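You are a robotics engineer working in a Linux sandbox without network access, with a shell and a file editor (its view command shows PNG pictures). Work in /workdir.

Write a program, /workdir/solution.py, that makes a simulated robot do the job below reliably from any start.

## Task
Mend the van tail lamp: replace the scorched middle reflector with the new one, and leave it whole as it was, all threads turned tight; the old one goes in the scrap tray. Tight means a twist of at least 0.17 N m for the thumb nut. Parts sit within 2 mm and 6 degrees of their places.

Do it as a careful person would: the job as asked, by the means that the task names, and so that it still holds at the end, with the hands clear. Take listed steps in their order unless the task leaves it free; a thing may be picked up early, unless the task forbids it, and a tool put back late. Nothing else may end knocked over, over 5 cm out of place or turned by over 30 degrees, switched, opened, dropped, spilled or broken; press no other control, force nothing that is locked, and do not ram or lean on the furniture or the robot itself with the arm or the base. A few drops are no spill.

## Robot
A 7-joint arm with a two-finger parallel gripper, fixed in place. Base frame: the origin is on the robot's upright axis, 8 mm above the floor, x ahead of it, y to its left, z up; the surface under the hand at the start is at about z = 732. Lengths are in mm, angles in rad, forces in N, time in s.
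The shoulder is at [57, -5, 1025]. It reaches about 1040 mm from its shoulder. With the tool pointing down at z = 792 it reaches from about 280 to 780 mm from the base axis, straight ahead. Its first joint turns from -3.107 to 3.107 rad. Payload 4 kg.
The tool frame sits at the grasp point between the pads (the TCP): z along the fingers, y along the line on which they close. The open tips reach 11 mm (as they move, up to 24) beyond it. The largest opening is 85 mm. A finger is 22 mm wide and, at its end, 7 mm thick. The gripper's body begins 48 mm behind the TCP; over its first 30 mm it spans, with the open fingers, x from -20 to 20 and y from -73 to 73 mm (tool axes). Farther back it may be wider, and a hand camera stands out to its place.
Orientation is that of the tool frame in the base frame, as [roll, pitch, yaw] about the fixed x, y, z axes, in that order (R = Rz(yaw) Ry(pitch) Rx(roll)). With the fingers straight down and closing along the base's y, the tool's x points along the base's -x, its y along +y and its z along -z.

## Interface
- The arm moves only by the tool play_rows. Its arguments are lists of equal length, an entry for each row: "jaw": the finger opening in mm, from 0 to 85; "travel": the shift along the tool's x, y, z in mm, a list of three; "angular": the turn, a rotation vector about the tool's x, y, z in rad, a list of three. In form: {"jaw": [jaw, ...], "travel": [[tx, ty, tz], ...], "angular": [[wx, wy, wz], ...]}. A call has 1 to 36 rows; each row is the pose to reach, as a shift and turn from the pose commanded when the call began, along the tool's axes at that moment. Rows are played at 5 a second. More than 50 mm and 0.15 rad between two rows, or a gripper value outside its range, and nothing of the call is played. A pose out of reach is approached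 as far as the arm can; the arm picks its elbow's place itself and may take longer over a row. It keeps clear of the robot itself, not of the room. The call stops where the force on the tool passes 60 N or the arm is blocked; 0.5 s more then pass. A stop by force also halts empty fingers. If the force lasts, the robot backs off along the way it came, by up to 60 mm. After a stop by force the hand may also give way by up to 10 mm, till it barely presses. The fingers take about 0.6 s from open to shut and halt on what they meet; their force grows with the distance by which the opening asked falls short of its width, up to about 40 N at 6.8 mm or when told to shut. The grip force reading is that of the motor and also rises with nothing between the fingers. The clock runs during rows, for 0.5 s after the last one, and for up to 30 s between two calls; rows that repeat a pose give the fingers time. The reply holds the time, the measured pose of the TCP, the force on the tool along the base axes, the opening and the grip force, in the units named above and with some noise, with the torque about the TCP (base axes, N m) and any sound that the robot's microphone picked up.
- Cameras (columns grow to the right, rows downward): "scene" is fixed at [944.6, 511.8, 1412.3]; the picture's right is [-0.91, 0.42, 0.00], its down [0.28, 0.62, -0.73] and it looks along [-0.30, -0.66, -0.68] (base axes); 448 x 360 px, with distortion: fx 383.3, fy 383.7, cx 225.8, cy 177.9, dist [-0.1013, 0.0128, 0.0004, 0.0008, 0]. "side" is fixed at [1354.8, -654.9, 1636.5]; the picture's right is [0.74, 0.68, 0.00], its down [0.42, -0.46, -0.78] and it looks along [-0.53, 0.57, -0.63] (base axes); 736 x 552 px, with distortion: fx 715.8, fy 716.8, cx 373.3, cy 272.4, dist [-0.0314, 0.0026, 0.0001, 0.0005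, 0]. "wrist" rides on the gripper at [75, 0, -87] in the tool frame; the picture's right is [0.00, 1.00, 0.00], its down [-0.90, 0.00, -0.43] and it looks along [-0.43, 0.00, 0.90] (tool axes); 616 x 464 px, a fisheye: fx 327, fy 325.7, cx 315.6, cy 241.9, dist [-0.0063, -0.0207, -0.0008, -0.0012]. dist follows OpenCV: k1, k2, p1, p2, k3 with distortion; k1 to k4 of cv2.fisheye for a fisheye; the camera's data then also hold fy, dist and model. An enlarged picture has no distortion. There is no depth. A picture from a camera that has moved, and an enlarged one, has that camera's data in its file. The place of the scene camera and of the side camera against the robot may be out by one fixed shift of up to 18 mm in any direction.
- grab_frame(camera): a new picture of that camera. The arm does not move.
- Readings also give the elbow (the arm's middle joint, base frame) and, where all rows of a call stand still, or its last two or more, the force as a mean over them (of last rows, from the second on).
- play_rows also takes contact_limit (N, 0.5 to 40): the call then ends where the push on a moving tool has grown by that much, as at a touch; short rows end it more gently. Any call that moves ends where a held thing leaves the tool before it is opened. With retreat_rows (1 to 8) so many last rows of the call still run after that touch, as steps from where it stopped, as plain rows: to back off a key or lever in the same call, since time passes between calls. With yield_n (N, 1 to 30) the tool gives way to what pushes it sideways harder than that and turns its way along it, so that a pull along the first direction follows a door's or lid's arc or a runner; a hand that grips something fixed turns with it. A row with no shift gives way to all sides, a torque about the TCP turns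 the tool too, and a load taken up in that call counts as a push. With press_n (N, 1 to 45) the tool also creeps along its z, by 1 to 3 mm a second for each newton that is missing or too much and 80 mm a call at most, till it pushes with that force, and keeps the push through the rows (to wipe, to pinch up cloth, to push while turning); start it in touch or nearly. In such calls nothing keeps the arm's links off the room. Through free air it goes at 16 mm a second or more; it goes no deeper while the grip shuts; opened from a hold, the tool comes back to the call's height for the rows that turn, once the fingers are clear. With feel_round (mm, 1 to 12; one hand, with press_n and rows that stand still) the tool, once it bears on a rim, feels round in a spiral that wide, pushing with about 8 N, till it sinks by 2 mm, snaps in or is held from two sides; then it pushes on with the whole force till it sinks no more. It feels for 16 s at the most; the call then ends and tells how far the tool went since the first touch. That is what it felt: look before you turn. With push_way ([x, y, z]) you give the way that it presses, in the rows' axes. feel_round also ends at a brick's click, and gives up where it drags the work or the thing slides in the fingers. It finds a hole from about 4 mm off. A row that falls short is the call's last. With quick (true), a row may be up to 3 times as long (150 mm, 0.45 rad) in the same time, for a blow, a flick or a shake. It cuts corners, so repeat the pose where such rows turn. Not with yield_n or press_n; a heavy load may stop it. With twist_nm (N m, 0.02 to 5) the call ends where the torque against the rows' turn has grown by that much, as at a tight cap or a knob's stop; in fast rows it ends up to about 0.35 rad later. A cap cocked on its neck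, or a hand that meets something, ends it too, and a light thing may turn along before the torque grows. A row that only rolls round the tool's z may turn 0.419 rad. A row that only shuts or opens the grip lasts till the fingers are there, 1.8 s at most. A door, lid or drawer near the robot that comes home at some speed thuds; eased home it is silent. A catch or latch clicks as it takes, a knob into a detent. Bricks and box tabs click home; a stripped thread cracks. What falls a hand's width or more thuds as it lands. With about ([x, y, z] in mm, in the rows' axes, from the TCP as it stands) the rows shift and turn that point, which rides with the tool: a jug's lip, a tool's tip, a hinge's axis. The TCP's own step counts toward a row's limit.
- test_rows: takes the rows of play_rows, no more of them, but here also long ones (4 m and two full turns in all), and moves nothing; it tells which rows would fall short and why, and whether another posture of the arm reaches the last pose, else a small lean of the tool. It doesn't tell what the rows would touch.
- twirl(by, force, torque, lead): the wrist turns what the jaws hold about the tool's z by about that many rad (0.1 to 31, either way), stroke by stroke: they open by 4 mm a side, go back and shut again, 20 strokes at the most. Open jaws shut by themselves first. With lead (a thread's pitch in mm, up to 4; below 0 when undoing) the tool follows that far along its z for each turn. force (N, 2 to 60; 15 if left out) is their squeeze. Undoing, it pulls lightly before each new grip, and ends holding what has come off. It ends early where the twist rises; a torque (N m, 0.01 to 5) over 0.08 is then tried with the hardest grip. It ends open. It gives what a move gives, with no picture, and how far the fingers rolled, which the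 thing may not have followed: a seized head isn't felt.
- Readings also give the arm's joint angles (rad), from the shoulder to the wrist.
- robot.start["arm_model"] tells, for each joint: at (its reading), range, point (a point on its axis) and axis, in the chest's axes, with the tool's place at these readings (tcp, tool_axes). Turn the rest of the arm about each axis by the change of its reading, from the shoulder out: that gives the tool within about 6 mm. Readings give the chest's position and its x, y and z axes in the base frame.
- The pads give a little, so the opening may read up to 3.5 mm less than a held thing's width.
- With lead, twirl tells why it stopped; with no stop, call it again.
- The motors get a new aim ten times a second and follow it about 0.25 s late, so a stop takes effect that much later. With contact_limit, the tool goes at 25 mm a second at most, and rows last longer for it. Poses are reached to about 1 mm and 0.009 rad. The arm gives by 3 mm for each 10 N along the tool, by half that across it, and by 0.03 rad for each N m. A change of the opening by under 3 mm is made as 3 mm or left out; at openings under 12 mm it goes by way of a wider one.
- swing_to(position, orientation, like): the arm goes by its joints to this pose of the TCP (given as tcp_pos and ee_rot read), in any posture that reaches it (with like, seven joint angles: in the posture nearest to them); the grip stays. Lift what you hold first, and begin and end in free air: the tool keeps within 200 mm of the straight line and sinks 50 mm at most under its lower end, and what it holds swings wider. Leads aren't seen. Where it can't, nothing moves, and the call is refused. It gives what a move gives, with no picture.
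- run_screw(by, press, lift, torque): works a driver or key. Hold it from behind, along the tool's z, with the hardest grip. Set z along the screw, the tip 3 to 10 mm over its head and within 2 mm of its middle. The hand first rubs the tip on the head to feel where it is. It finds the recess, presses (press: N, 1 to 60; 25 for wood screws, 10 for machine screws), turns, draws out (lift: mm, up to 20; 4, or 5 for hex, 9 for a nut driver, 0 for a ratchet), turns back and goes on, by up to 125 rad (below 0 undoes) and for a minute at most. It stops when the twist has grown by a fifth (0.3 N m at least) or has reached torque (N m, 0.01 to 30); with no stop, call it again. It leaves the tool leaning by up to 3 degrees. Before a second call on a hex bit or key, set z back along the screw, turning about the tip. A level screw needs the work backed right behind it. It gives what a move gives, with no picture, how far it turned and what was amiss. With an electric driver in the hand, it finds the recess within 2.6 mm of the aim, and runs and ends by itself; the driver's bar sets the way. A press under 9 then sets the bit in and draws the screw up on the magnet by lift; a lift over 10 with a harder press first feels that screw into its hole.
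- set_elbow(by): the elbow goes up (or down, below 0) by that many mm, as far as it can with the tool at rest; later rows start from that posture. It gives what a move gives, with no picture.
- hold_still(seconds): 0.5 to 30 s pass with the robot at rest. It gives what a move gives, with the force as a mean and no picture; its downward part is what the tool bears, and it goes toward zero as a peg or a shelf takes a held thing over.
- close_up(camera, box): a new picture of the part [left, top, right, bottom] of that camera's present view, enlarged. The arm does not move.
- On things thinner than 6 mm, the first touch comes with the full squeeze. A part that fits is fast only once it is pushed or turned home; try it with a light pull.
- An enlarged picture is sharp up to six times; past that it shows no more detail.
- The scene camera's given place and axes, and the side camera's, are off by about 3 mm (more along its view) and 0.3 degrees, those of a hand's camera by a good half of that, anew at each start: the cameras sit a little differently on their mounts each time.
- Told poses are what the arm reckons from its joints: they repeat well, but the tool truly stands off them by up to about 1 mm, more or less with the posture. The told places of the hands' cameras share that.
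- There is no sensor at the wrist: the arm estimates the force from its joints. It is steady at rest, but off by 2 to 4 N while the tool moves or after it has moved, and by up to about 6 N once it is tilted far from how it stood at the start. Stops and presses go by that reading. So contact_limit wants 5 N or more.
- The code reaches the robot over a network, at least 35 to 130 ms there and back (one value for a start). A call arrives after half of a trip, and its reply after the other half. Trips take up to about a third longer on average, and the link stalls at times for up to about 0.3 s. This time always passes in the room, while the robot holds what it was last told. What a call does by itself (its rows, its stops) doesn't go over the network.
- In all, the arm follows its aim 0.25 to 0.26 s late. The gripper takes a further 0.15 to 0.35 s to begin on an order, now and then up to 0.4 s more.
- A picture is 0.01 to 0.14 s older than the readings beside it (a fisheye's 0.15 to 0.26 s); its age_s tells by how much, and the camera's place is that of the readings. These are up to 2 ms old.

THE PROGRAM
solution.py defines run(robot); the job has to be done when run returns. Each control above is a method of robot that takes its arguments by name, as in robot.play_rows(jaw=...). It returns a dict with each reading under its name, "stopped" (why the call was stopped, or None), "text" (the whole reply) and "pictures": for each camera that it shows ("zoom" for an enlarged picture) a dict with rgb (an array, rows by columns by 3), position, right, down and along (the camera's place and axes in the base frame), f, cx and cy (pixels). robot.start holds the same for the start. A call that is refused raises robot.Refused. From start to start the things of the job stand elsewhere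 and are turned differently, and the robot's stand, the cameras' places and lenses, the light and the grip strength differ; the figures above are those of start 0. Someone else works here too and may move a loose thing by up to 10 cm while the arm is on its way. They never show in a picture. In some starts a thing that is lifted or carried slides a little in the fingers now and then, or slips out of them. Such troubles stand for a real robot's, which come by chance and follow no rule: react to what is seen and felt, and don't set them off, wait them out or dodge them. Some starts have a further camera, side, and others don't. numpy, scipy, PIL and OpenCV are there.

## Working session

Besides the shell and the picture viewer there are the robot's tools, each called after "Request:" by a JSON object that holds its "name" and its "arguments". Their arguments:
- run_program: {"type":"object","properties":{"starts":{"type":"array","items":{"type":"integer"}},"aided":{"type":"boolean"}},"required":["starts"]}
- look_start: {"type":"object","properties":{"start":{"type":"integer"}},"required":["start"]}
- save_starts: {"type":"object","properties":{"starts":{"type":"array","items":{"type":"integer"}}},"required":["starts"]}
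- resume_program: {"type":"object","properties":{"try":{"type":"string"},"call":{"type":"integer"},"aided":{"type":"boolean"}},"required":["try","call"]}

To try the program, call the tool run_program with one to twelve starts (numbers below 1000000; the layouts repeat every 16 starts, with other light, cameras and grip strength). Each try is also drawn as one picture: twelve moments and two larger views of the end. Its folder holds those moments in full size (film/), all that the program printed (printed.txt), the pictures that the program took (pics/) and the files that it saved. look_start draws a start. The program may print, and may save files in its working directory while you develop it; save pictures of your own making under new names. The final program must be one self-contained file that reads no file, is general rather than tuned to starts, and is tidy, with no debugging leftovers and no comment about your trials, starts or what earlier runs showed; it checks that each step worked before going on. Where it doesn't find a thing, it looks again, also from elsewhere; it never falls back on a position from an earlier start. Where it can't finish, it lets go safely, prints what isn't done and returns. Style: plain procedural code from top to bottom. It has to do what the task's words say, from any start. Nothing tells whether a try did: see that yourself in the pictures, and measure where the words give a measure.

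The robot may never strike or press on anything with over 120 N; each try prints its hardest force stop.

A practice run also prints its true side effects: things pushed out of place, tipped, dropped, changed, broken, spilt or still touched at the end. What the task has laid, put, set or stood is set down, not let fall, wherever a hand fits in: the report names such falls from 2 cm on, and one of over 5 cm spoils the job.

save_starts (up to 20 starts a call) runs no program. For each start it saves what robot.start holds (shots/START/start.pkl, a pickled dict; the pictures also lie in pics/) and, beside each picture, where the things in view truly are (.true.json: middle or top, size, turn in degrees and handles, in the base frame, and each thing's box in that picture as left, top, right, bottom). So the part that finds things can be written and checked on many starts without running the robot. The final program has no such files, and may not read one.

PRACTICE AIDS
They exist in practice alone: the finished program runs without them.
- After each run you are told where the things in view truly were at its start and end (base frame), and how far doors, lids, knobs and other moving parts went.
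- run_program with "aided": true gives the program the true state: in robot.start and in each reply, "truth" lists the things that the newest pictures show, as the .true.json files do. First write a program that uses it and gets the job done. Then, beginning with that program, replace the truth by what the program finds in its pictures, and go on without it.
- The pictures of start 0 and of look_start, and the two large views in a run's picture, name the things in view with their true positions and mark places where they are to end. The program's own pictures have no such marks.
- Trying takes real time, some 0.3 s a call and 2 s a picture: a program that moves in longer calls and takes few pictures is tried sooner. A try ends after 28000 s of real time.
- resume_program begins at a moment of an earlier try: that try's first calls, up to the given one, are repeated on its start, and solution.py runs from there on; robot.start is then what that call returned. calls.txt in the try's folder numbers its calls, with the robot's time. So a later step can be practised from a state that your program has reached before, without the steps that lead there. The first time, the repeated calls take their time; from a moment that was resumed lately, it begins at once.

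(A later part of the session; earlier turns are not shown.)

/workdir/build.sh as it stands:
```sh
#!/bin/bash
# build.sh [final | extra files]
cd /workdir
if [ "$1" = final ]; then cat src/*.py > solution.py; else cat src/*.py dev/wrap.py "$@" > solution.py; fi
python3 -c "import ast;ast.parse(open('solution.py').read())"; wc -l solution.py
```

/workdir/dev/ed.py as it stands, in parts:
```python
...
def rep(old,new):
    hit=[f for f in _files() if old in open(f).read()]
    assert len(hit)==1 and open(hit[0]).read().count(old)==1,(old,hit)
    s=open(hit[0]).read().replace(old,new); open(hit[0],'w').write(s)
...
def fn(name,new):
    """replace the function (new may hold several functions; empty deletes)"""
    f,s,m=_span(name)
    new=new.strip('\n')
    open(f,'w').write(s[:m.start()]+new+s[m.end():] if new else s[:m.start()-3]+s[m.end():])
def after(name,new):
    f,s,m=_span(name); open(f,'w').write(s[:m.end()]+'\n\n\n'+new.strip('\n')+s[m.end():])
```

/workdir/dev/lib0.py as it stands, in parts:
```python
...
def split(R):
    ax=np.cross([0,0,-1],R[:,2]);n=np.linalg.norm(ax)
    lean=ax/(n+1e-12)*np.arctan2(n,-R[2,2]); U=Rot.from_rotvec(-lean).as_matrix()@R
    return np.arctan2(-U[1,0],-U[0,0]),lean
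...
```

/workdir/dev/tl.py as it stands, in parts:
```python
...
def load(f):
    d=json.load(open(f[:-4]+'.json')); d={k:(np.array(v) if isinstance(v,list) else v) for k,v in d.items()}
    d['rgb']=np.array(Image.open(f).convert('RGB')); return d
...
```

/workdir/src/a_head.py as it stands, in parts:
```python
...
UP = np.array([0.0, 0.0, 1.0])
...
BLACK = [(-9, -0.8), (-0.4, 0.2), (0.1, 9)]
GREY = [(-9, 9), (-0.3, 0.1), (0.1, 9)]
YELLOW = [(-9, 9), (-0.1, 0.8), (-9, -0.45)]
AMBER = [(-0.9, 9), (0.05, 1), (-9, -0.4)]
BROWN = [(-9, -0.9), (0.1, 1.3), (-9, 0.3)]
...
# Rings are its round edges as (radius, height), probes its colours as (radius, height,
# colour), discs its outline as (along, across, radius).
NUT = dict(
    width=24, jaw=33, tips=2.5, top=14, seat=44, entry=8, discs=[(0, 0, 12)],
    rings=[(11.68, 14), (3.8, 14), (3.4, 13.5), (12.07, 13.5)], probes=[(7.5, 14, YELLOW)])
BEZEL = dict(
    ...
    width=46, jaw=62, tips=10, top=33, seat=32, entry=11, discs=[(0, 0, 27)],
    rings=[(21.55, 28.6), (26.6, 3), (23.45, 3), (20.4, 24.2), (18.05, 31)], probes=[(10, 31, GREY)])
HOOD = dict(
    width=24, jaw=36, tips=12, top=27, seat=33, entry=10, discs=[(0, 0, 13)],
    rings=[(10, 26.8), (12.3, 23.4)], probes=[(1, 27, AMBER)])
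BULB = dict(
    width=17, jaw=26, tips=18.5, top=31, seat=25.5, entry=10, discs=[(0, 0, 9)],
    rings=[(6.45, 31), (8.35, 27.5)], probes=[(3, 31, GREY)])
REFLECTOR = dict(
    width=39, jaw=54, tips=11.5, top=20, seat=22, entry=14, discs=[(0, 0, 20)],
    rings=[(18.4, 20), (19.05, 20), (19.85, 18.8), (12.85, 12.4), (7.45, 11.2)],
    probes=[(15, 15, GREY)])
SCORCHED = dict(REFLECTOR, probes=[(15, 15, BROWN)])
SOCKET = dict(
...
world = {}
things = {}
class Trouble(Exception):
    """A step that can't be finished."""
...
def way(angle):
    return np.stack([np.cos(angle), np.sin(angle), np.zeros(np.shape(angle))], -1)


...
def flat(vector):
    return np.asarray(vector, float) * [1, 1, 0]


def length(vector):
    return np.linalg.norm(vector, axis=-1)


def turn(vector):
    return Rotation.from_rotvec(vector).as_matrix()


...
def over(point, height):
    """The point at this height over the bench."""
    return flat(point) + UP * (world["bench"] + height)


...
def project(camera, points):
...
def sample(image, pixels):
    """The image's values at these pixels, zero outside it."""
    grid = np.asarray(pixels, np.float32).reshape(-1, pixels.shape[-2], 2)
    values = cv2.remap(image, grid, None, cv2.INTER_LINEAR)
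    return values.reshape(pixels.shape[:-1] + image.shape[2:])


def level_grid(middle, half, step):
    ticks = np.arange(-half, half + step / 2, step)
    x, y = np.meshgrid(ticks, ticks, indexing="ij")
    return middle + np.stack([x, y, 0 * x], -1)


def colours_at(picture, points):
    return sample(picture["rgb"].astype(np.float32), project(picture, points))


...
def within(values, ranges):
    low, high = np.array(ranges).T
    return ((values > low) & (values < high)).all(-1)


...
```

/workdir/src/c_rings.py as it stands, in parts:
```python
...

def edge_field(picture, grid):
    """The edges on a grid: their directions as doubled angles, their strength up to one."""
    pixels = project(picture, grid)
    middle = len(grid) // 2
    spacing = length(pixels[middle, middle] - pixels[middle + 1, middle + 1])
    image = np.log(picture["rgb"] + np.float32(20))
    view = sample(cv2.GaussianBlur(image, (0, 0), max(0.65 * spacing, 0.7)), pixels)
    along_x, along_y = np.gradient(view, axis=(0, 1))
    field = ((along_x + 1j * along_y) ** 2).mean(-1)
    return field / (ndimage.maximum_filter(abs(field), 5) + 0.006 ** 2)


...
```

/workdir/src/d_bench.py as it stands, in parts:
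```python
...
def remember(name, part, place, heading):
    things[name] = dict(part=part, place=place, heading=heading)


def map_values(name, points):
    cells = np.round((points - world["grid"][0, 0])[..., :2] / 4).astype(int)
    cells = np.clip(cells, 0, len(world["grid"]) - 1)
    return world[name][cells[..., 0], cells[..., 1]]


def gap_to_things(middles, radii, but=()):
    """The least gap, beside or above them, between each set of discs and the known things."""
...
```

```bash
cd /workdir && cat src/g_steps.py; cat dev/wrap.py; cat mkres.py; cat dev/ed.py
```

```text
# ----------------------------------------------------------------- the steps

def seat_of(part):
    return over(world["lamp"], part["seat"])


def comes_up():
    """Pull lightly at the held part; tell whether it follows, and if not ease off again."""
    start, level = arm["tcp"], measured()[0][2]
    push(start + 5 * UP + 0.7 * way(bearing(start)), contact_limit=8)
    if measured()[0][2] > level + 3.5:
        return True
    push(start)
    return False


def take_nut_off(name, stud):
    place, heading = parking_place(name)
    axes = tool_axes(easy_heading(stud) - STROKE / 2)
    tcp = things[name]["place"] + grip_offset(NUT, axes)
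    travel(tcp, axes)
    reach_down(tcp, axes, NUT["jaw"])
    risen = 0.0
    for _ in range(16):
        shut_on(NUT)
        rise = min(STROKE / (2 * np.pi) * THREAD_PITCH, THREAD_LENGTH - risen)
        risen += rise
        if play(roll_poses(STROKE, rise), twist_nm=1.5):
            raise Trouble("the %s is seized" % name)
        note_hold(over(stud, NUT["seat"] + risen))
        if risen > THREAD_LENGTH - 0.5 and comes_up():
            lift(NUT)
            return carry(name, place, tool_axes(heading))
        set_jaw(NUT["jaw"])
        play(roll_poses(-STROKE))
    raise Trouble("the %s doesn't come off" % name)


def windows_are_clear():
    """Look whether the walls of the held bezel's windows show, with no lens caught in them."""
    along = arm["axes"][:, 0]
    walls = 24.1 * way(angle_of(-along) + np.linspace(-0.6, 0.6, 9)) + 5 * UP
    points = held_place() + walls + np.array([-1, 0, 1])[:, None, None] * LENS_DISTANCE * along
    move(arm["tcp"], rest=1)
    picture = wide_picture()
    bare = within(tints(picture, points), SHADE) & ~is_red(colours_at(picture, points))
    return bare.mean(1).min() > 0.5


def take_bezel_off(name):
    place, heading = parking_place(name)
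    axes = tool_axes(world["along"])
    travel(world["lamp"], axes)
    for _ in range(4):
        pick_up(name, axes)
        if windows_are_clear():
            return carry(name, place, tool_axes(heading))
        lower(BEZEL, seat_of(BEZEL), axes)
        let_go(BEZEL)
    raise Trouble("a lens sticks in the bezel")


def take_off(name):
    """Lift a loose part off the lamp and set it on the bench."""
    place, heading = parking_place(name)
    pick_up(name, tool_axes(locate(name)["heading"]))
    carry(name, place, tool_axes(heading))


def loosen_bulb():
    """Lever the bulb out of its socket, with the finger tips on the old reflector's rim."""
    heading = easy_heading(world["lamp"])
    axes = tool_axes(heading)
    rim = over(things["bulb"]["place"], REFLECTOR["seat"] + REFLECTOR["top"])
    tcp = rim + tip_reach(BULB["width"]) * UP - 4 * axes[:, 0]
    edge = np.array([-11, 0, tip_reach(BULB["width"])])
    for _ in range(4):
        reach_down(tcp + 3 * UP, axes, 22)
        touch(9, step=1)
        shut_on(BULB)
        level = measured()[0][2] - edge[2]
        pivot = arm["tcp"] + axes @ edge + 5 * UP + 0.7 * axes[:, 0]
        loose = False
        for pitch in np.arange(0, 0.15, 0.02):
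            push(pivot - pitched(heading, pitch) @ edge, pitched(heading, pitch))
            place, frame = measured()
            loose = heard("pop") or (place + frame @ edge)[2] > level + 3.5
            if loose:
                break
        set_jaw(BULB["jaw"])
        move(tcp + 30 * UP, axes, step=10)
        if loose:
            return
    raise Trouble("the bulb doesn't come out of its socket")


def take_bulb_out(name):
    hole = find_holder()
    pitch = needed_pitch(hole)
    locate(name)
    loosen_bulb()
    place = locate(name)["place"]
    pick_up(name, pitched(easy_heading(place), pitch))
    carry(name, over(hole, HOLE["seat"]), pitched(easy_heading(hole), pitch))
    if not is_at(name, over(hole, HOLE["seat"]), 4):
        raise Lost("it doesn't stand in its holder")


def scrap(name):
    place, heading = find_tray()
    thing = locate(name)
    pick_up(name, stance(thing["place"], thing["heading"]))
    carry(name, place, stance(place, heading))
    if not is_at(name, place, 8):
        raise Lost("it doesn't lie in the tray")


def find_socket(axes):
    hover(world["lamp"], SOCKET, axes)
    socket = confirm(SOCKET, world["lamp"], 3)
    if socket is None:
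        raise Trouble("the bulb socket is not clear")
    return socket


def fetch(name):
    """Take a part with the hand upright; one that stands too far off is first set nearer."""
    thing = locate(name)
    if thing["part"] is not BEZEL:
        thing["heading"] = grip_heading(name, thing["place"])
    if needed_pitch(thing["place"]):
        thing["heading"] = easy_heading(thing["place"])
        place, heading = parking_place(name)
        thing = locate(name)
        pick_up(name, stance(thing["place"], thing["heading"]))
        carry(name, place, pitched(heading, needed_pitch(thing["place"])))
        thing = locate(name)
    pick_up(name, tool_axes(thing["heading"]))


def put_on(name):
    """Set a loose part into its seat in the lamp."""
    part = things[name]["part"]
    fetch(name)
    carry(name, seat_of(part), tool_axes(world["along"]))
    if part is not BEZEL and not is_at(name, seat_of(part), 1.5):
        raise Lost("it doesn't sit in its place")


def press_bulb_home(socket):
    axes = tool_axes(easy_heading(socket))
    top = over(socket, BULB["seat"] + BULB["top"]) + tip_reach(0) * UP
    move(top + 12 * UP, axes)
    set_jaw(0)
    idle = force()[2]
    touch(18)
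    if measured()[0][2] > top[2] + 5:
        raise Lost("it stands on the socket's rim")
    start = arm["tcp"]
    for _ in range(20):
        if heard("snap") or force()[2] - idle > 50:
            break
        push(arm["tcp"] - 2.5 * UP - 0.37 * axes[:, 0])
    snapped = heard("snap")
    push(start + 14 * UP, step=6)
    return snapped


def put_bulb_in(name):
    socket = find_socket(tool_axes(easy_heading(world["lamp"])))
    place = locate(name)["place"]
    pitch = needed_pitch(place)
    pick_up(name, pitched(easy_heading(place), pitch))
    carry(name, over(socket, BULB["seat"] + 1.5), pitched(easy_heading(socket), pitch))
    for _ in range(3):
        if press_bulb_home(socket):
            return
        grasp(name, tool_axes(easy_heading(socket)))
        loose = comes_up()
        if loose:
            touch(10)
        let_go(BULB)
        if not loose:
            return
    raise Trouble("the bulb doesn't go home in its socket")


def tighten():
    """Give the nut its last twist; tell whether it bore well over the torque asked for."""
    for torque in TIGHT:
        arm["reply"] = arm["robot"].twirl(by=1.2, force=60, torque=torque, lead=THREAD_PITCH)
        arm["tcp"], arm["axes"] = measured()
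        if "torque" in (arm["reply"]["stopped"] or ""):
            return True
    return False


def put_nut_on(name, stud):
    fetch(name)
    axes = tool_axes(easy_heading(stud) + STROKE / 2)
    carry(name, over(stud, NUT["seat"] + THREAD_LENGTH), axes)
    reach_down(over(stud, NUT["seat"] + THREAD_LENGTH) + grip_offset(NUT, axes), axes, NUT["jaw"])
    sunk = 0.0
    for _ in range(16):
        shut_on(NUT)
        sink = min(STROKE / (2 * np.pi) * THREAD_PITCH, THREAD_LENGTH - sunk)
        sunk += sink
        seated = play(roll_poses(-STROKE, -sink), twist_nm=0.2)
        set_jaw(NUT["jaw"])
        if seated:
            play(roll_poses(1.3 - wrist_angle()))
            if tighten():
                return let_go(NUT)
        play(roll_poses(STROKE))
    raise Trouble("the %s doesn't get tight" % name)


def get_ready(robot):
    find_lamp(robot)
    measure_lamp()
    survey()
    for name, stud in zip(("first nut", "second nut"), world["studs"]):
        remember(name, NUT, over(stud, NUT["seat"]), easy_heading(stud))
    for name, part in (("bezel", BEZEL), ("lens", LENS), ("hood", HOOD), ("old reflector", SCORCHED)):
        remember(name, part, seat_of(part), world["along"])
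    remember("bulb", BULB, seat_of(BULB), easy_heading(world["lamp"]))


def run(robot):
    world.clear()
    things.clear()
    world["bench"] = USUAL_BENCH
    take_over(robot)
    get_ready(robot)
    first, second = world["studs"]
    persist(take_nut_off, "second nut", second)
    persist(take_nut_off, "first nut", first)
    persist(take_bezel_off, "bezel")
    for name in ("lens", "hood"):
        persist(take_off, name)
    persist(take_bulb_out, "bulb")
    persist(scrap, "old reflector")
    persist(put_on, "new reflector")
    persist(put_bulb_in, "bulb")
    for name in ("hood", "lens", "bezel"):
        persist(put_on, name)
    persist(put_nut_on, "first nut", first)
    persist(put_nut_on, "second nut", second)
    move(over(arm["tcp"], TRAVEL_HEIGHT + 20))


# ===== DEV WRAPPER =====
import pickle, traceback, time as _time
np.set_printoptions(precision=1, suppress=True, linewidth=200, floatmode='fixed')
_L=open('log.txt','w'); _D=dict(n=0,depth=0,truth={},t=0,last=[],states={},fits=[])
def _f(v):
        for k in ('NUT','BEZEL','LENS','HOOD','BULB','REFLECTOR','SCORCHED','SOCKET','HOLE'):
            if v is globals().get(k): return k
        if 'place' in v: return _f(v['place'])+'h%.2f'%v['heading']
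        return 'pic' if 'rgb' in v else 'dict'
    if isinstance(v,np.ndarray):
        if v.shape==(3,3) and abs(np.linalg.det(v)-1)<1e-3:
            h,l=heading_and_lean(v); return 'h%.3f/%.3f'%(h,length(l))
        if v.shape==(3,): return '(%.1f %.1f %.1f)'%(v[0],v[1],v[2]-(world.get('bench',0) if v[2]>500 else 0))
        if v.ndim==2 and v.shape[1]==3: return ' '.join(map(_f,v[:6]))
        return str(v)
    if isinstance(v,(tuple,list)): return '['+' '.join(map(_f,v[:4]))+']'
    if isinstance(v,(float,np.floating)): return '%.2f'%v
    if callable(v): return v.__name__
    return str(v)
def _log(*a): print('%4d %5.0f'%(_D['n'],_D['t']),' '*_D['depth']+' '.join(map(_f,a)),file=_L,flush=True)
class _Proxy:
    def __init__(s,r): s.r=r; s.start=r.start; s.Refused=r.Refused
    def __getattr__(s,k):
        def f(**kw):
            r=getattr(s.r,k)(**kw); _D['n']+=1
            if 'tcp_pos' in r:
                _D['t']=r['time_s']
                _log('.',k[:4],len(kw.get('jaw',[])),*['%s=%s'%(a[:5],b) for a,b in kw.items() if a in('contact_limit','twist_nm')],np.array(r['tcp_pos']),'e',(np.array(r['tcp_pos'])-arm['tcp']-arm['axes']@kw['travel'][-1]) if 'travel' in kw else '',Rotation.from_euler('xyz',r['ee_rot']).as_matrix(),'F',r.get('mean force',r['force']),'Mz',r['moment'][2],'w',r['grip_width'],'g',r['grasp_force'],'j7',r['joint angles'][6],('HEARD '+str(r['heard'])) if r.get('heard') else '',('STOP '+r['stopped'][:70]) if r['stopped'] else '')
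            if 'truth' in r:
                _D['last']=r['truth']
                for t in r['truth']:
                    c=np.array(t.get('centre',t.get('top')),float); old=_D['truth'].setdefault(t['name'],[])
                    if not any(length(c-o)<2.5 and abs(t.get('tilt',0)-ti)<4 for o,ti in old[-3:]):
                        old.append((c,t.get('tilt',0))); _log('TRUTH',t['name'],c,'yaw',t.get('yaw'),'tilt',t.get('tilt'))
            return r
        return f
def _trace(name):
    fn=globals()[name]
    def g(*a,**k):
        if name=='persist':
            _D['states'][_D['n']]=pickle.dumps(({k:v for k,v in arm.items() if k not in('robot',)},{k:(np.float32(v) if k in('taken','tall') else v) for k,v in world.items() if k!='grid'},world['grid'][len(world['grid'])//2,len(world['grid'])//2],{n:dict(t,part=[k for k,v in globals().items() if v is t['part'] and k.isupper()][0]) for n,t in things.items()}))
        _log('>'+name,*a); _D['depth']+=1
        try: r=fn(*a,**k)
        except Exception as e:
            _D['depth']-=1; _log('!'+name,repr(e)); raise
        _D['depth']-=1
        if r is not None: _log('<'+name,r)
        return r
    g.__name__=name; globals()[name]=g
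for _n in 'persist survey measure_lamp parking_place locate search_part find_holder find_tray grasp lower lift loosen_bulb press_bulb_home comes_up is_at find_socket travel look_at_hold windows_are_clear feel_round tighten recover stand_up set_back'.split():
    if _n in globals(): _trace(_n)
_nh=note_hold
def note_hold(p):
    _nh(p); _log('hold',arm['hold'])
def _quiet(name):
    fn=globals()[name]
    def g(*a,**k):
        _D['in']=_D.get('in',0)+1; r=fn(*a,**k); _D['in']-=1
        if not _D['in']:
            e=''
            if name.startswith('match'):
                if a[4]>0.3 and r[1]>0.2: return r
                c=[(length(flat(np.array(t['centre'])-r[0])),t) for t in _D['last'] if 'centre' in t]
                if c: d,t=min(c,key=lambda q:q[0]); e='err %s %s'%(t['name'],(r[0]-t['centre'])[:2])
                _D['fits'].append((_D['n'],{k:v for k,v in a[0].items() if k!='rgb'},a[1],a[2],r,_D['last'],world['bench']))
            _log('='+name,r,e)
        return r
    globals()[name]=g
for _n in 'match_rings match_in_depth likely_places spot_lamp spot_tray best_stopover'.split(): _quiet(_n)
def _restore(robot,blob,n):
    a,w,mid,t=pickle.loads(blob); arm.update(a,robot=robot); world.update(w); world['grid']=level_grid(mid,640,4)
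    things.update({n:dict(v,part=globals()[v['part']]) for n,v in t.items()}); _D['n']=n
_run=run
def run(robot):
    t=_time.process_time()
    try: (globals().get('_resume') or _run)(_Proxy(robot))
    except Exception: print(traceback.format_exc()[-700:]); _log(traceback.format_exc())
    _log('bench',world.get('bench'),'mount',list(arm['mount_error'][:3]),'cpu',_time.process_time()-t)
    pickle.dump((_D['states'],_D['fits']),open('states.pkl','wb'))
_vo=views_of
def views_of(spot,height):
    v=_vo(spot,height); pickle.dump((v,spot,_D.get('name'),_D['last'],{k:x for k,x in world.items() if k not in('grid','taken','tall')},{n:dict(t,part=_f(t['part'])) for n,t in things.items()}),open('views_%d.pkl'%_D['n'],'wb')); return v
def _true(name):
    key={'first nut':'thumb nut','second nut':'thumb nut','bezel':'lamp bezel','lens':'lamp lens','hood':'amber bulb hood','bulb':'bulb','old reflector':'scorched middle reflector','new reflector':'reflector'}[name]
    return [(_f(np.array(t['centre'])),t['tilt']) for t in _D['last'] if t['name']==key and length(flat(t['centre']-arm['tcp']))<150]
# mkres.py run state_call body_file : builds solution.py that restores the program's state and runs body
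import sys,pickle,base64,zlib,subprocess
st,_=pickle.load(open(f'/workdir/runs/{sys.argv[1]}/states.pkl','rb'))
n=int(sys.argv[2]); k=max(c for c in st if c<=n)
body=''.join('    '+l for l in open(sys.argv[3]))
extra="" if k==n else "    arm['reply']=robot.start; arm['tcp'],arm['axes']=measured(); arm['jaw']=0 if robot.start['grasp_force']>10 else robot.start['grip_width']\n"
open('/tmp/res.py','w').write(f"\nimport base64,zlib\ndef _resume(robot):\n    _restore(robot,zlib.decompress(base64.b64decode({base64.b64encode(zlib.compress(st[k]))!r})),{n})\n"+extra+body)
subprocess.run(['/workdir/build.sh','/tmp/res.py']); print(sorted(st))
import glob,re
def _files(): return sorted(glob.glob('/workdir/src/*.py'))
def rep(old,new):
    hit=[f for f in _files() if old in open(f).read()]
    assert len(hit)==1 and open(hit[0]).read().count(old)==1,(old,hit)
    s=open(hit[0]).read().replace(old,new); open(hit[0],'w').write(s)
def _span(name):
    for f in _files():
        s=open(f).read(); m=re.search(r'^def %s\(.*?(?=\n\n\n|\n*\Z)'%name,s,re.S|re.M)
        if m: return f,s,m
    raise KeyError(name)
def fn(name,new):
    """replace the function (new may hold several functions; empty deletes)"""
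    f,s,m=_span(name)
    new=new.strip('\n')
    open(f,'w').write(s[:m.start()]+new+s[m.end():] if new else s[:m.start()-3]+s[m.end():])
def after(name,new):
    f,s,m=_span(name); open(f,'w').write(s[:m.end()]+'\n\n\n'+new.strip('\n')+s[m.end():])
```

```bash
cd /workdir && cat > dev/t9.py <<'EOF'
import pickle,glob,sys,numpy as np,time
src=''.join(open(f).read() for f in sorted(glob.glob('/workdir/src/*.py')))
exec(src)
np.set_printoptions(precision=1,suppress=True,linewidth=200)
KEY={'first nut':'thumb nut','second nut':'thumb nut','bezel':'lamp bezel','lens':'lamp lens','hood':'amber bulb hood','bulb':'bulb','old reflector':'scorched middle reflector','new reflector':'reflector'}
def cases(pat='/workdir/runs/*/views_*.pkl'):
    for f in sorted(glob.glob(pat)):
        yield (f,)+pickle.load(open(f,'rb'))
if __name__=='__main__':
    for f,v,spot,name,truth,w,th in cases():
        print(f[14:],name,spot,len(v),v[0]['rgb'].shape,round(v[0]['position'][2]-w['bench']),[(t['centre'],t['tilt'],t.get('yaw')) for t in truth if t['name']==KEY.get(name)])
    print(truth[0], w.keys())
EOF
python3 dev/t9.py; ls runs; ls /tmp/*.py /tmp/body* 2>/dev/null
```

```text
025_start7311/views_268.pkl new reflector [ 195.6 -389.1  745. ] 4 (285, 616, 3) 228 [([255.0, -374.0, 754.0], 0, 86.0)]
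025_start7311/views_303.pkl hood [ 266.5 -352.1  745. ] 4 (282, 616, 3) 228 [([287.0, -348.0, 757.0], 90, 120.0)]
025_start7311/views_338.pkl lens [ 337.4 -315.   745. ] 4 (284, 616, 3) 227 [([397.0, -520.0, 793.0], 0, -138.0), ([321.0, -329.0, 761.0], 180, 98.0), ([309.0, -601.0, 793.0], 0, -138.0)]
025_start7311/views_373.pkl first nut [ 408.3 -278.   745. ] 4 (283, 616, 3) 228 [([385.0, -417.0, 751.0], 0, 118.0), ([421.0, -267.0, 756.0], 90, 141.0)]
026_start7311/views_259.pkl bulb [ 360.2 -618.8  745. ] 4 (283, 616, 3) 228 [([392.0, -661.0, 753.0], 90, -130.0)]
026_start7311/views_279.pkl new reflector [ 445.5 -471.7  745. ] 4 (283, 616, 3) 228 [([448.0, -406.0, 758.0], 17, 10.0)]
026_start7311/views_306.pkl hood [ 264.2 -642.5  745. ] 4 (281, 616, 3) 228 [([351.0, -697.0, 757.0], 90, -123.0)]
026_start7311/views_326.pkl lens [ 348.6 -506.7  745. ] 4 (285, 616, 3) 228 [([397.0, -520.0, 793.0], 0, -138.0), ([353.0, -425.0, 768.0], 99, 59.0), ([309.0, -601.0, 793.0], 0, -138.0)]
026_start7311/views_346.pkl first nut [ 268.7 -595.1  745. ] 4 (284, 616, 3) 228 [([385.0, -417.0, 751.0], 0, 118.0), ([239.0, -517.0, 757.0], 143, 11.0)]
026_start7311/views_377.pkl old reflector [ 439.9 -530.2  745. ] 4 (285, 616, 3) 228 [([605.0, -492.0, 754.0], 0, 48.0)]
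026_start7311/views_398.pkl bezel [ 352.6 -599.9  745. ] 4 (283, 616, 3) 288 []
027_start7311/views_259.pkl bulb [ 443.5 -477.9  745. ] 4 (284, 616, 3) 227 [([488.0, -298.0, 753.0], 90, -81.0)]
027_start7311/views_279.pkl new reflector [ 438.6 -529.1  745. ] 4 (285, 616, 3) 228 [([530.0, -541.0, 754.0], 0, 148.0)]
027_start7311/views_299.pkl hood [ 264.3 -591.7  745. ] 4 (284, 616, 3) 228 [([235.0, -367.0, 757.0], 90, -149.0)]
027_start7311/views_319.pkl lens [ 265.5 -639.7  745. ] 4 (284, 616, 3) 228 [([397.0, -520.0, 793.0], 0, -138.0), ([251.0, -650.0, 788.0], 37, -153.0), ([309.0, -601.0, 793.0], 0, -138.0)]
027_start7311/views_339.pkl first nut [ 354.2 -556.4  745. ] 4 (283, 616, 3) 228 [([385.0, -417.0, 751.0], 0, 118.0), ([328.0, -474.0, 751.0], 180, -83.0)]
027_start7311/views_359.pkl second nut [ 349.1 -498.9  745. ] 4 (284, 616, 3) 228 [([1096.0, 5288.0, 16.0], 90, 85.0), ([328.0, -474.0, 751.0], 180, -83.0)]
027_start7311/views_380.pkl old reflector [ 357.6 -607.6  745. ] 4 (283, 616, 3) 228 []
027_start7311/views_401.pkl bezel [ 363.  -636.1  745. ] 4 (283, 616, 3) 288 [([376.0, -659.0, 749.0], 0, -139.0)]
028_start7311/views_259.pkl bulb [ 447.8 -532.3  745. ] 4 (283, 616, 3) 227 [([561.0, -618.0, 759.0], 146, -151.0)]
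028_start7311/views_279.pkl new reflector [ 258.9 -642.1  745. ] 4 (284, 616, 3) 228 [([259.0, -646.0, 789.0], 5, -120.0)]
028_start7311/views_299.pkl hood [ 445.5 -481.7  745. ] 4 (284, 616, 3) 228 [([444.0, -474.0, 792.0], 11, -135.0)]
028_start7311/views_319.pkl lens [ 365.5 -616.4  745. ] 4 (283, 616, 3) 228 [([397.0, -520.0, 793.0], 0, -138.0), ([455.0, -629.0, 761.0], 180, 125.0), ([309.0, -601.0, 793.0], 0, -138.0)]
028_start7311/views_339.pkl first nut [ 264.9 -596.1  745. ] 4 (282, 616, 3) 228 [([385.0, -417.0, 751.0], 0, 118.0), ([210.0, -481.0, 751.0], 0, 62.0)]
028_start7311/views_359.pkl second nut [ 356.  -564.3  745. ] 4 (284, 616, 3) 228 [([302.0, -472.0, 751.0], 0, -26.0), ([210.0, -481.0, 751.0], 0, 62.0)]
028_start7311/views_379.pkl old reflector [ 356.4 -503.7  745. ] 4 (282, 616, 3) 228 [([308.0, -398.0, 754.0], 0, 149.0)]
{'name': 'reflector', 'centre': [259.0, -646.0, 789.0], 'size': [40.0, 40.0, 20.0], 'yaw': -120.0, 'tilt': 5, 'foot_top_z': [777.0, 802.0]} dict_keys(['bench', 'lamp', 'along', 'studs', 'hole'])
002_start14
003_start14
004_start14
005_start14
006_start14
007_start14
008_start14
009_start14
010_start14
011_start14
012_start14
013_start14
014_start14
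015_start14
018_start0
018_start1
018_start10
018_start105
018_start13
018_start8
019_start0
019_start14
020_start0
021_start0
022_start1
022_start10
022_start11
022_start12
022_start13
022_start2
022_start3
022_start4
022_start5
022_start6
022_start7
022_start9
023_start10
024_start10011
024_start123457
024_start24012
024_start260
024_start31337
024_start4008
024_start555555
024_start600006
024_start7311
024_start77
024_start818
024_start90010
025_start7311
026_start7311
027_start7311
028_start7311
/tmp/a.py
/tmp/b.py
/tmp/body.py
/tmp/body.py
/tmp/e.py
/tmp/res.py
```

```bash
cd /workdir && cp -r src /tmp/src_ctx_start && python3 - <<'EOF'
exec(open('dev/ed.py').read())
fn('tints','''
def tints(picture, points=None):
    """Brightness, redness and blueness against the bench's, at the points or in every pixel."""
    mixing = np.array([[0, 1, 0], [1, -1, -1], [0, 0, 1]])
    around = np.log(picture["rgb"][::4, ::4].reshape(-1, 3) + 4.0) @ mixing
    bench = within(around, [(3.9, 9), (-0.15, 0.35), (-0.8, -0.15)])
    if not bench.any():
        raise Trouble("the camera doesn't show the bench")
    rgb = picture["rgb"] if points is None else colours_at(picture, points)
    return np.log(rgb + 4.0) @ mixing - np.median(around[bench], 0)
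''')
EOF
cat > /tmp/a.py <<'EOF'
exec(open('/workdir/dev/t9.py').read().split("if __name__")[0])
from PIL import Image
PALE=[(-0.9,9),(-0.3,0.1),(0.1,9)]
COL={'first nut':YELLOW,'second nut':YELLOW,'bezel':BLACK,'lens':PALE,'hood':AMBER,'bulb':PALE,'old reflector':BROWN,'new reflector':PALE}
rows=[]
for f,v,spot,name,truth,w,th in cases():
    ts=[t for t in truth if t['name']==KEY[name] and not (name=='lens' and t['centre'][2]==793)]
    if not ts: continue
    t=min(ts,key=lambda t:length(flat(t['centre']-spot)))
    if length(flat(t['centre']-spot))>130 or name=='bezel': continue
    tiles=[]
    for p in v:
        px=project(p,np.array(t['centre']))
        if not(30<px[0]<586 and 20<px[1]<265): continue
        m=within(tints(p),COL[name])
        c=lambda im:cv2.resize(cv2.getRectSubPix(im,(90,90),tuple(map(float,px))),(120,120))
        tiles.append(np.hstack([c(p['rgb']),c(np.dstack([np.uint8(m)*255]*3))]))
    tiles=(tiles+[np.zeros((120,240,3),np.uint8)]*2)[:2]
    rows.append(np.hstack(tiles))
while len(rows)%3: rows.append(rows[0]*0)
Image.fromarray(np.vstack([np.hstack(rows[i:i+3]) for i in range(0,len(rows),3)])).save('/tmp/m1.png')
EOF
python3 /tmp/a.py
```

```text
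(no output)
```

View /tmp/m1.png

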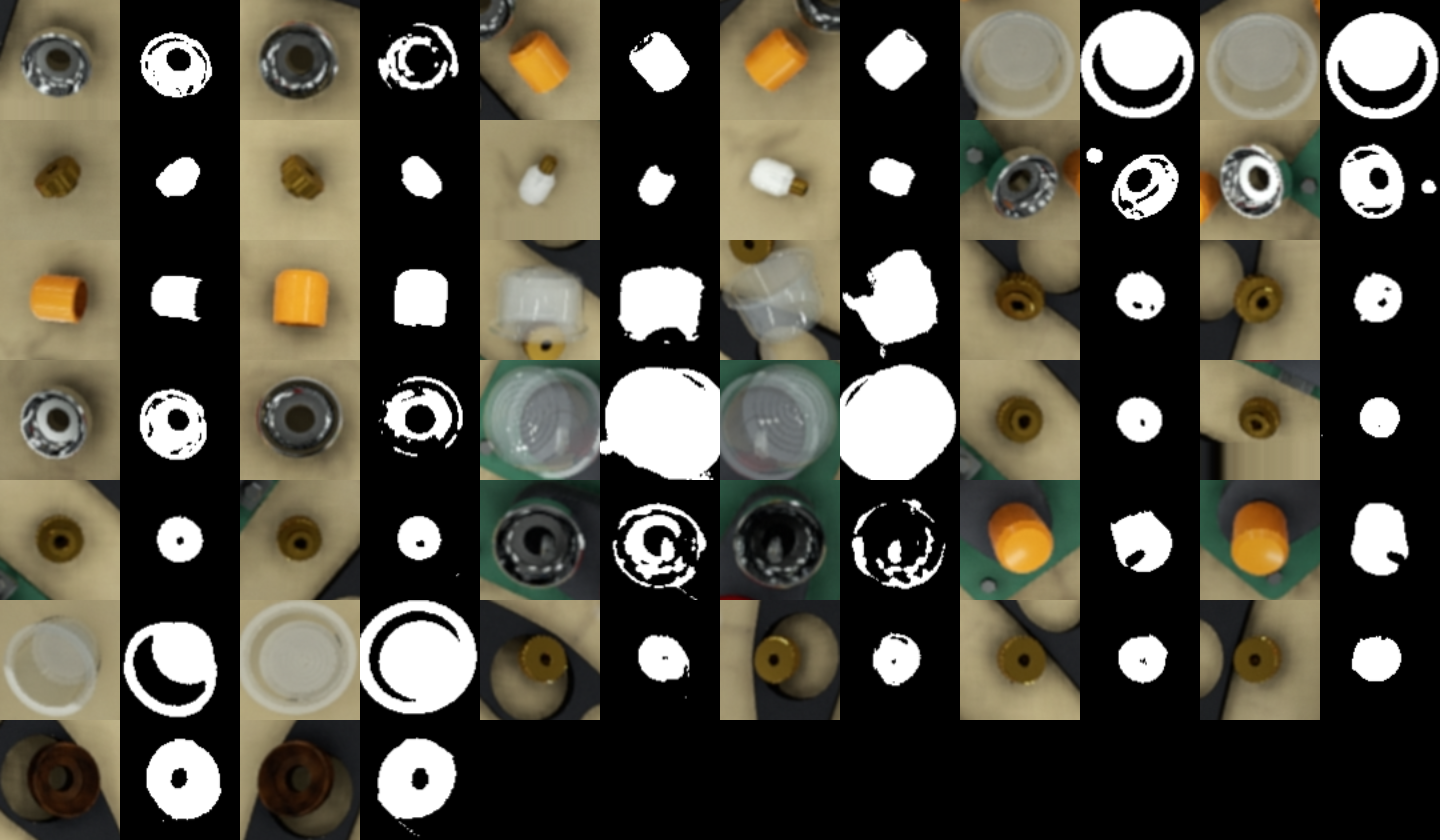

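```bash
cd /workdir && python3 - <<'EOF'
exec(open('dev/ed.py').read())
rep('''GREY = [(-9, 9), (-0.3, 0.1), (0.1, 9)]
''','''GREY = [(-9, 9), (-0.3, 0.1), (0.1, 9)]
PALE = [(-0.9, 9), (-0.3, 0.1), (0.1, 9)]
''')
rep('''# colour), discs its outline as (along, across, radius).''','''# colour), discs its outline as (along, across, radius). The profile runs as (radius, height)
# from its underside round to its top.''')
rep('''(12.07, 13.5)], probes=[(7.5, 14, YELLOW)])''','''(12.07, 13.5)], probes=[(7.5, 14, YELLOW)],
    colour=YELLOW, profile=[(3.3, 0), (7.3, 0), (12, 4), (12, 14), (3.5, 14)])''')
rep('''(18.05, 31)], probes=[(10, 31, GREY)])''','''(18.05, 31)],
    probes=[(10, 31, GREY)], colour=PALE,
    profile=[(21.5, 0), (26.6, 0), (26.6, 3), (23.4, 3), (21.5, 28.6), (18, 31)])''')
rep('''probes=[(1, 27, AMBER)])''','''probes=[(1, 27, AMBER)],
    colour=AMBER, profile=[(10.3, 0), (12.2, 0), (12.2, 23.5), (10, 27)])''')
rep('''probes=[(3, 31, GREY)])''','''probes=[(3, 31, GREY)],
    colour=PALE, profile=[(4.5, 0), (4.5, 9), (8.35, 13), (8.35, 27.5), (6.45, 31)])''')
rep('''    probes=[(15, 15, GREY)])
SCORCHED = dict(REFLECTOR, probes=[(15, 15, BROWN)])''','''    probes=[(15, 15, GREY)], colour=GREY,
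    profile=[(7.4, 0), (14, 0), (18, 10), (19.9, 19), (18.4, 20), (12.85, 12.4), (7.45, 11.2)])
SCORCHED = dict(REFLECTOR, probes=[(15, 15, BROWN)], colour=BROWN)''')
fn('edge_field','''
def edges_in(image):
    """The edges of an image: their directions as doubled angles, their strength up to one."""
    first, second = np.gradient(image, axis=(0, 1))
    field = ((first + 1j * second) ** 2).mean(-1)
    return field / (ndimage.maximum_filter(abs(field), 5) + 0.006 ** 2)


def softened(picture, blur):
    return cv2.GaussianBlur(np.log(picture["rgb"] + np.float32(20)), (0, 0), max(blur, 0.7))


def edge_field(picture, grid):
    """The picture's edges, laid out on a grid in space."""
    pixels = project(picture, grid)
    middle = len(grid) // 2
    spacing = length(pixels[middle, middle] - pixels[middle + 1, middle + 1])
    return edges_in(sample(softened(picture, 0.65 * spacing), pixels))
''')
rep('''def turn(vector):''','''def unit(vector):
    return vector / (length(vector)[..., None] + 1e-9)


def turn(vector):''')
after('views_of','''
def likely_spots(name, views, middle, span):
    """Points in space at which the views agree on a part's colour, the best first."""
    part = things[name]["part"]
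    cells = level_grid(over(middle, 0), span, 4)[:, :, None] + np.arange(6, 80, 6)[:, None] * UP
    votes = 0
    for view in views:
        suits = within(tints(view), part["colour"])
        votes = votes + sample(np.float32(np.dstack([suits, ~suits])), project(view, cells))
    share = votes[..., 0] / (votes.sum(-1) + 0.5)
    share *= (map_values("tall", cells) > 0) & (gap_to_things(cells[..., None, :], 0, [name, "tray", "bezel"]) > 0)
    scores = ndimage.gaussian_filter(share ** 2, part["width"] / np.array([16, 16, 24]), mode="constant")
    peaks = (scores == ndimage.maximum_filter(scores, 13)) & (scores > 0.1)
    return cells[peaks][np.argsort(-scores[peaks])[:4]]


def model_edges(part, axes, sight):
    """Points on the edges of a part about its middle, their tangents, and whether they show."""
    profile = np.array(part["profile"]) - [0, part["top"] / 2]
    faces = np.vstack([[0, -1], np.diff(profile, axis=0)[:, ::-1] * [1, -1], [0, 1]])
    round_about = way(np.arange(0.2, 6.28, np.pi / 7))
    rings = (profile[:, :1, None] * round_about + profile[:, 1:, None] * UP).reshape(-1, 3)
    heights = np.linspace(-0.4, 0.4, part["top"] // 2) * part["top"]
    outside = profile[:profile[:, 1].argmax() + 1]
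    sides = [(0, side * np.interp(height, outside[:, 1], outside[:, 0]), height) for height in heights for side in (-1, 1)]
    tangents = np.vstack([np.tile(np.cross(UP, round_about), (len(profile), 1)), [UP] * len(sides)])
    across = unit(np.cross(axes, sight))
    frames = np.stack([np.cross(across, axes), across, axes], 1)
    facing = np.einsum("fkj,nj->nfk", faces[:, :1, None] * round_about + faces[:, 1:, None] * UP,
                       np.einsum("nij,nj->ni", frames, sight)) > 0
    shown = np.hstack([(facing[:, 1:] | facing[:, :-1]).reshape(len(axes), -1), np.ones((len(axes), len(sides)))])
    return np.vstack([rings, sides]) @ frames, tangents @ frames, shown


def pose_scores(part, views, clues, middles, axes):
    """How well edges and colour in the views suit the part in each of these poses."""
    total = 0
    for view, clue in zip(views, clues):
        points, tangents, shown = model_edges(part, axes, view["position"] - middles)
        pixels = project(view, middles[:, None] + points)
        runs = unit(project(view, middles[:, None] + points + tangents) - pixels) @ [1, 1j]
        edges = (sample(clue, pixels) @ [1, 1j, 0] * runs ** 2).real
        colour = sample(clue, project(view, middles[:, None] + 0.8 * points))[..., 2].mean(1)
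        total = total + (edges * shown).sum(1) / shown.sum(1) * (0.3 + colour)
    return total / len(views)


def fit_pose(part, views, spots):
    """The middle and axis of a part near one of the spots that suit the views best, and how well."""
    dice = np.random.default_rng(0)
    scale = views[0]["f"] / length(spots[0] - views[0]["position"])
    fields = [edges_in(softened(view, 0.3 * scale)) for view in views]
    sharp = [np.float32(np.dstack([field.real, field.imag, within(tints(view), part["colour"])]))
             for view, field in zip(views, fields)]
    axes = unit(dice.normal(size=(120 * len(spots), 3)))
    middles = np.repeat(spots, 120, 0)
    for spread in 4 * 0.85 ** np.arange(20):
        clues = [cv2.GaussianBlur(clue, (0, 0), max(0.5 * spread * scale, 0.5)) for clue in sharp]
        shakes = dice.normal(size=(2, len(axes), max(1000 // len(axes), 10), 3)) * spread
        shakes[:, :, 0] = 0
        middles, axes = middles[:, None] + shakes[0], unit(axes[:, None] + shakes[1] / 14)
        scores = pose_scores(part, views, clues, middles.reshape(-1, 3), axes.reshape(-1, 3)).reshape(len(axes), -1)
        kept = np.argsort(-scores.max(1))[:max(int(0.7 * len(axes)), 12)]
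        middles, axes = middles[kept, scores[kept].argmax(1)], axes[kept, scores[kept].argmax(1)]
    return middles[0], axes[0], scores.max()
''')
EOF
cat > dev/t10.py <<'EOF'
exec(open('/workdir/dev/t9.py').read().split("if __name__")[0])
st,_=pickle.load(open('/workdir/runs/024_start7311/states.pkl','rb'))
a,W,mid,T=pickle.loads(st[236])
for f,v,spot,name,truth,w,th in cases(*sys.argv[1:2]):
    ts=[t for t in truth if t['name']==KEY[name] and not (name=='lens' and t['centre'][2]==793)]
    if not ts: continue
    t=min(ts,key=lambda t:length(flat(t['centre']-spot)))
    if length(flat(t['centre']-spot))>150 or name=='bezel': continue
    world.update(W); world['grid']=level_grid(mid,640,4); things.clear(); things.update({n:dict(x,part=globals()[x['part']] if x['part']!='dict' else globals()[n.upper()]) for n,x in th.items()})
    t0=time.time()
    spots=likely_spots(name,v,spot,160)
    d=length(spots-t['centre']); t1=time.time()
    if not len(spots): print(f[14:],name,'no spots'); continue
    m,ax,s=fit_pose(things[name]['part'],v,spots[d.argmin()][None])
    print(f[14:17],f[-7:-4],'%-14s'%name,'spots',d,'err',m-t['centre'],'tilt %.0f true %d'%(np.degrees(np.arccos(ax[2])),t['tilt']),'score %.2f'%s,'t %.1f %.1f'%(t1-t0,time.time()-t1),
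      'others',['%.2f'%fit_pose(things[name]['part'],v,x[None])[2] for x in spots[d>30][:1]])
EOF
python3 dev/t10.py
```

```text
025 268 new reflector  spots [217.  154.8  81.4 170.4] err [ 91.1 -10.9 -11. ] tilt 131 true 0 score 0.12 t 0.1 1.8 others ['0.12']
025 303 hood           spots [  6.  112.4] err [ 1.1 -0.4 -1.9] tilt 90 true 90 score 0.66 t 0.1 1.2 others ['0.38']
025 338 lens           spots [  2.9 177.9 182.   86.4] err [-0.9 -0.4 -1.3] tilt 179 true 180 score 0.44 t 0.1 1.8 others ['0.10']
025 373 first nut      spots [  3.2 147.2 160.6] err [ 0.1  0.1 -1.1] tilt 88 true 90 score 0.40 t 0.1 1.3 others ['0.43']Traceback (most recent call last):
  File "/workdir/dev/t10.py", line 11, in <module>
    spots=likely_spots(name,v,spot,160)
  File "<string>", line 1084, in likely_spots
KeyError: 'bulb'
```

```bash
cd /workdir && cat > dev/t10.py <<'EOF'
exec(open('/workdir/dev/t9.py').read().split("if __name__")[0])
st,_=pickle.load(open('/workdir/runs/024_start7311/states.pkl','rb'))
a,W,mid,T=pickle.loads(st[236])
P={n:globals()[x['part']] for n,x in T.items()}
def prepared(pat=()):
  for f,v,spot,name,truth,w,th in cases(*pat):
    ts=[t for t in truth if t['name']==KEY[name] and not (name=='lens' and t['centre'][2]==793)]
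    if not ts: continue
    t=min(ts,key=lambda t:length(flat(t['centre']-spot)))
    if length(flat(t['centre']-spot))>150 or name=='bezel': continue
    world.update(W); world['grid']=level_grid(mid,640,4); things.clear()
    for n in ('housing','tray','holder'): things[n]=dict(T[n],part=P[n])
    for i,o in enumerate(truth):
        for n in KEY:
            if o['name']==KEY[n] and o is not t and n!='bezel': remember('%s%d'%(n,i),P[n],np.array(o['centre'])-UP*P[n]['top']/2,0)
    remember(name,P[name],spot,0)
    yield f,v,spot,name,t
if __name__=='__main__':
  for f,v,spot,name,t in prepared(sys.argv[1:2]):
    t0=time.time()
    spots=likely_spots(name,v,spot,160)
    d=length(spots-t['centre']); t1=time.time()
    if not len(spots): print(f[14:],name,'no spots'); continue
    m,ax,s=fit_pose(things[name]['part'],v,spots[d.argmin()][None])
    print(f[14:17],f[-7:-4],'%-14s'%name,'spots',d,'err',m-t['centre'],'tilt %.0f true %d'%(np.degrees(np.arccos(ax[2])),t['tilt']),'score %.2f'%s,'t %.1f %.1f'%(t1-t0,time.time()-t1),
      'others',['%.2f'%fit_pose(things[name]['part'],v,x[None])[2] for x in spots[d>30][:1]])
EOF
python3 dev/t10.py
```

```text
025 268 new reflector  spots [217.  154.8  81.4 170.4] err [ 91.1 -10.9 -11. ] tilt 131 true 0 score 0.12 t 0.1 1.9 others ['0.12']
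025 303 hood           spots [  6.  112.4] err [ 1.1 -0.4 -1.9] tilt 90 true 90 score 0.66 t 0.1 1.4 others ['0.38']
025 338 lens           spots [  2.9 177.9 182.   86.4] err [-0.9 -0.4 -1.3] tilt 179 true 180 score 0.44 t 0.1 1.8 others ['0.10']
025 373 first nut      spots [  3.2 147.2 160.6] err [ 0.1  0.1 -1.1] tilt 88 true 90 score 0.40 t 0.1 1.3 others ['0.43']
026 259 bulb           spots [  6.   87.6 134.2 120.5] err [ 5.5 -5.9 -8.8] tilt 9 true 90 score 0.35 t 0.1 1.5 others ['0.18']
026 279 new reflector  spots [ 90.  185.  101.6 226.8] err [ -2.2 -70.4  15.3] tilt 171 true 17 score 0.37 t 0.1 1.9 others ['0.37']
026 306 hood           spots [  6.3 215.7 178.5] err [ 0.7 -0.7 -0.5] tilt 90 true 90 score 0.48 t 0.1 1.2 others ['0.07']
026 326 lens           spots [  2.5 142.  220.9  93.6] err [-0.2 -0.4  0.7] tilt 103 true 99 score 0.23 t 0.1 1.7 others ['0.16']
026 346 first nut      spots [  3.1 205.1 155.2] err [-0.2  0.4 -2.1] tilt 150 true 143 score 0.40 t 0.1 1.2 others ['0.38']
027 279 new reflector  spots [115.4 170.2 238.6  74.8] err [ 52.8 -36.2  34.1] tilt 61 true 0 score 0.12 t 0.1 1.7 others ['0.30']
027 319 lens           spots [  6.1 122.6 131.1 205.1] err [1.6 1.4 2. ] tilt 23 true 37 score 0.39 t 0.1 1.8 others ['0.11']
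027 339 first nut      spots [  6.8  75.6 117.9 108.1] err [ 0.5 -0.2 -3.2] tilt 11 true 180 score 0.53 t 0.1 1.3 others ['0.44']
027 359 second nut     spots [  6.2 128.4] err [ 0.4 -0.2 -3.2] tilt 6 true 180 score 0.66 t 0.1 1.3 others ['0.26']
028 259 bulb           spots [ 34.9 224.1  76.7 188.5] err [10.9  4.9 12.6] tilt 33 true 146 score 0.15 t 0.1 1.5 others ['0.15']
028 279 new reflector  spots [ 11.4 113.6 140.3  92.2] err [ 0.5  0.1 -0.9] tilt 7 true 5 score 0.43 t 0.1 1.8 others ['0.15']
028 299 hood           spots [ 2.7 76.3] err [ 0.1 -0.2  0.4] tilt 10 true 11 score 0.57 t 0.1 1.4 others ['0.32']
028 319 lens           spots [  9.7  86.5 105.4 200.5] err [-0.2 -0.4 -1.2] tilt 175 true 180 score 0.33 t 0.1 1.8 others ['0.14']
028 339 first nut      spots [  6.2 173.9 222.2] err [-1.   0.5 -1. ] tilt 10 true 0 score 0.26 t 0.1 1.4 others ['0.13']
028 359 second nut     spots [  6.3  85.6 152.3 153.1] err [-0.9  1.2 -2. ] tilt 9 true 0 score 0.32 t 0.1 1.4 others ['0.22']
028 379 old reflector  spots [15.1] err [-0.9  0.8 -1.4] tilt 2 true 0 score 0.23 t 0.1 2.0 others []
```

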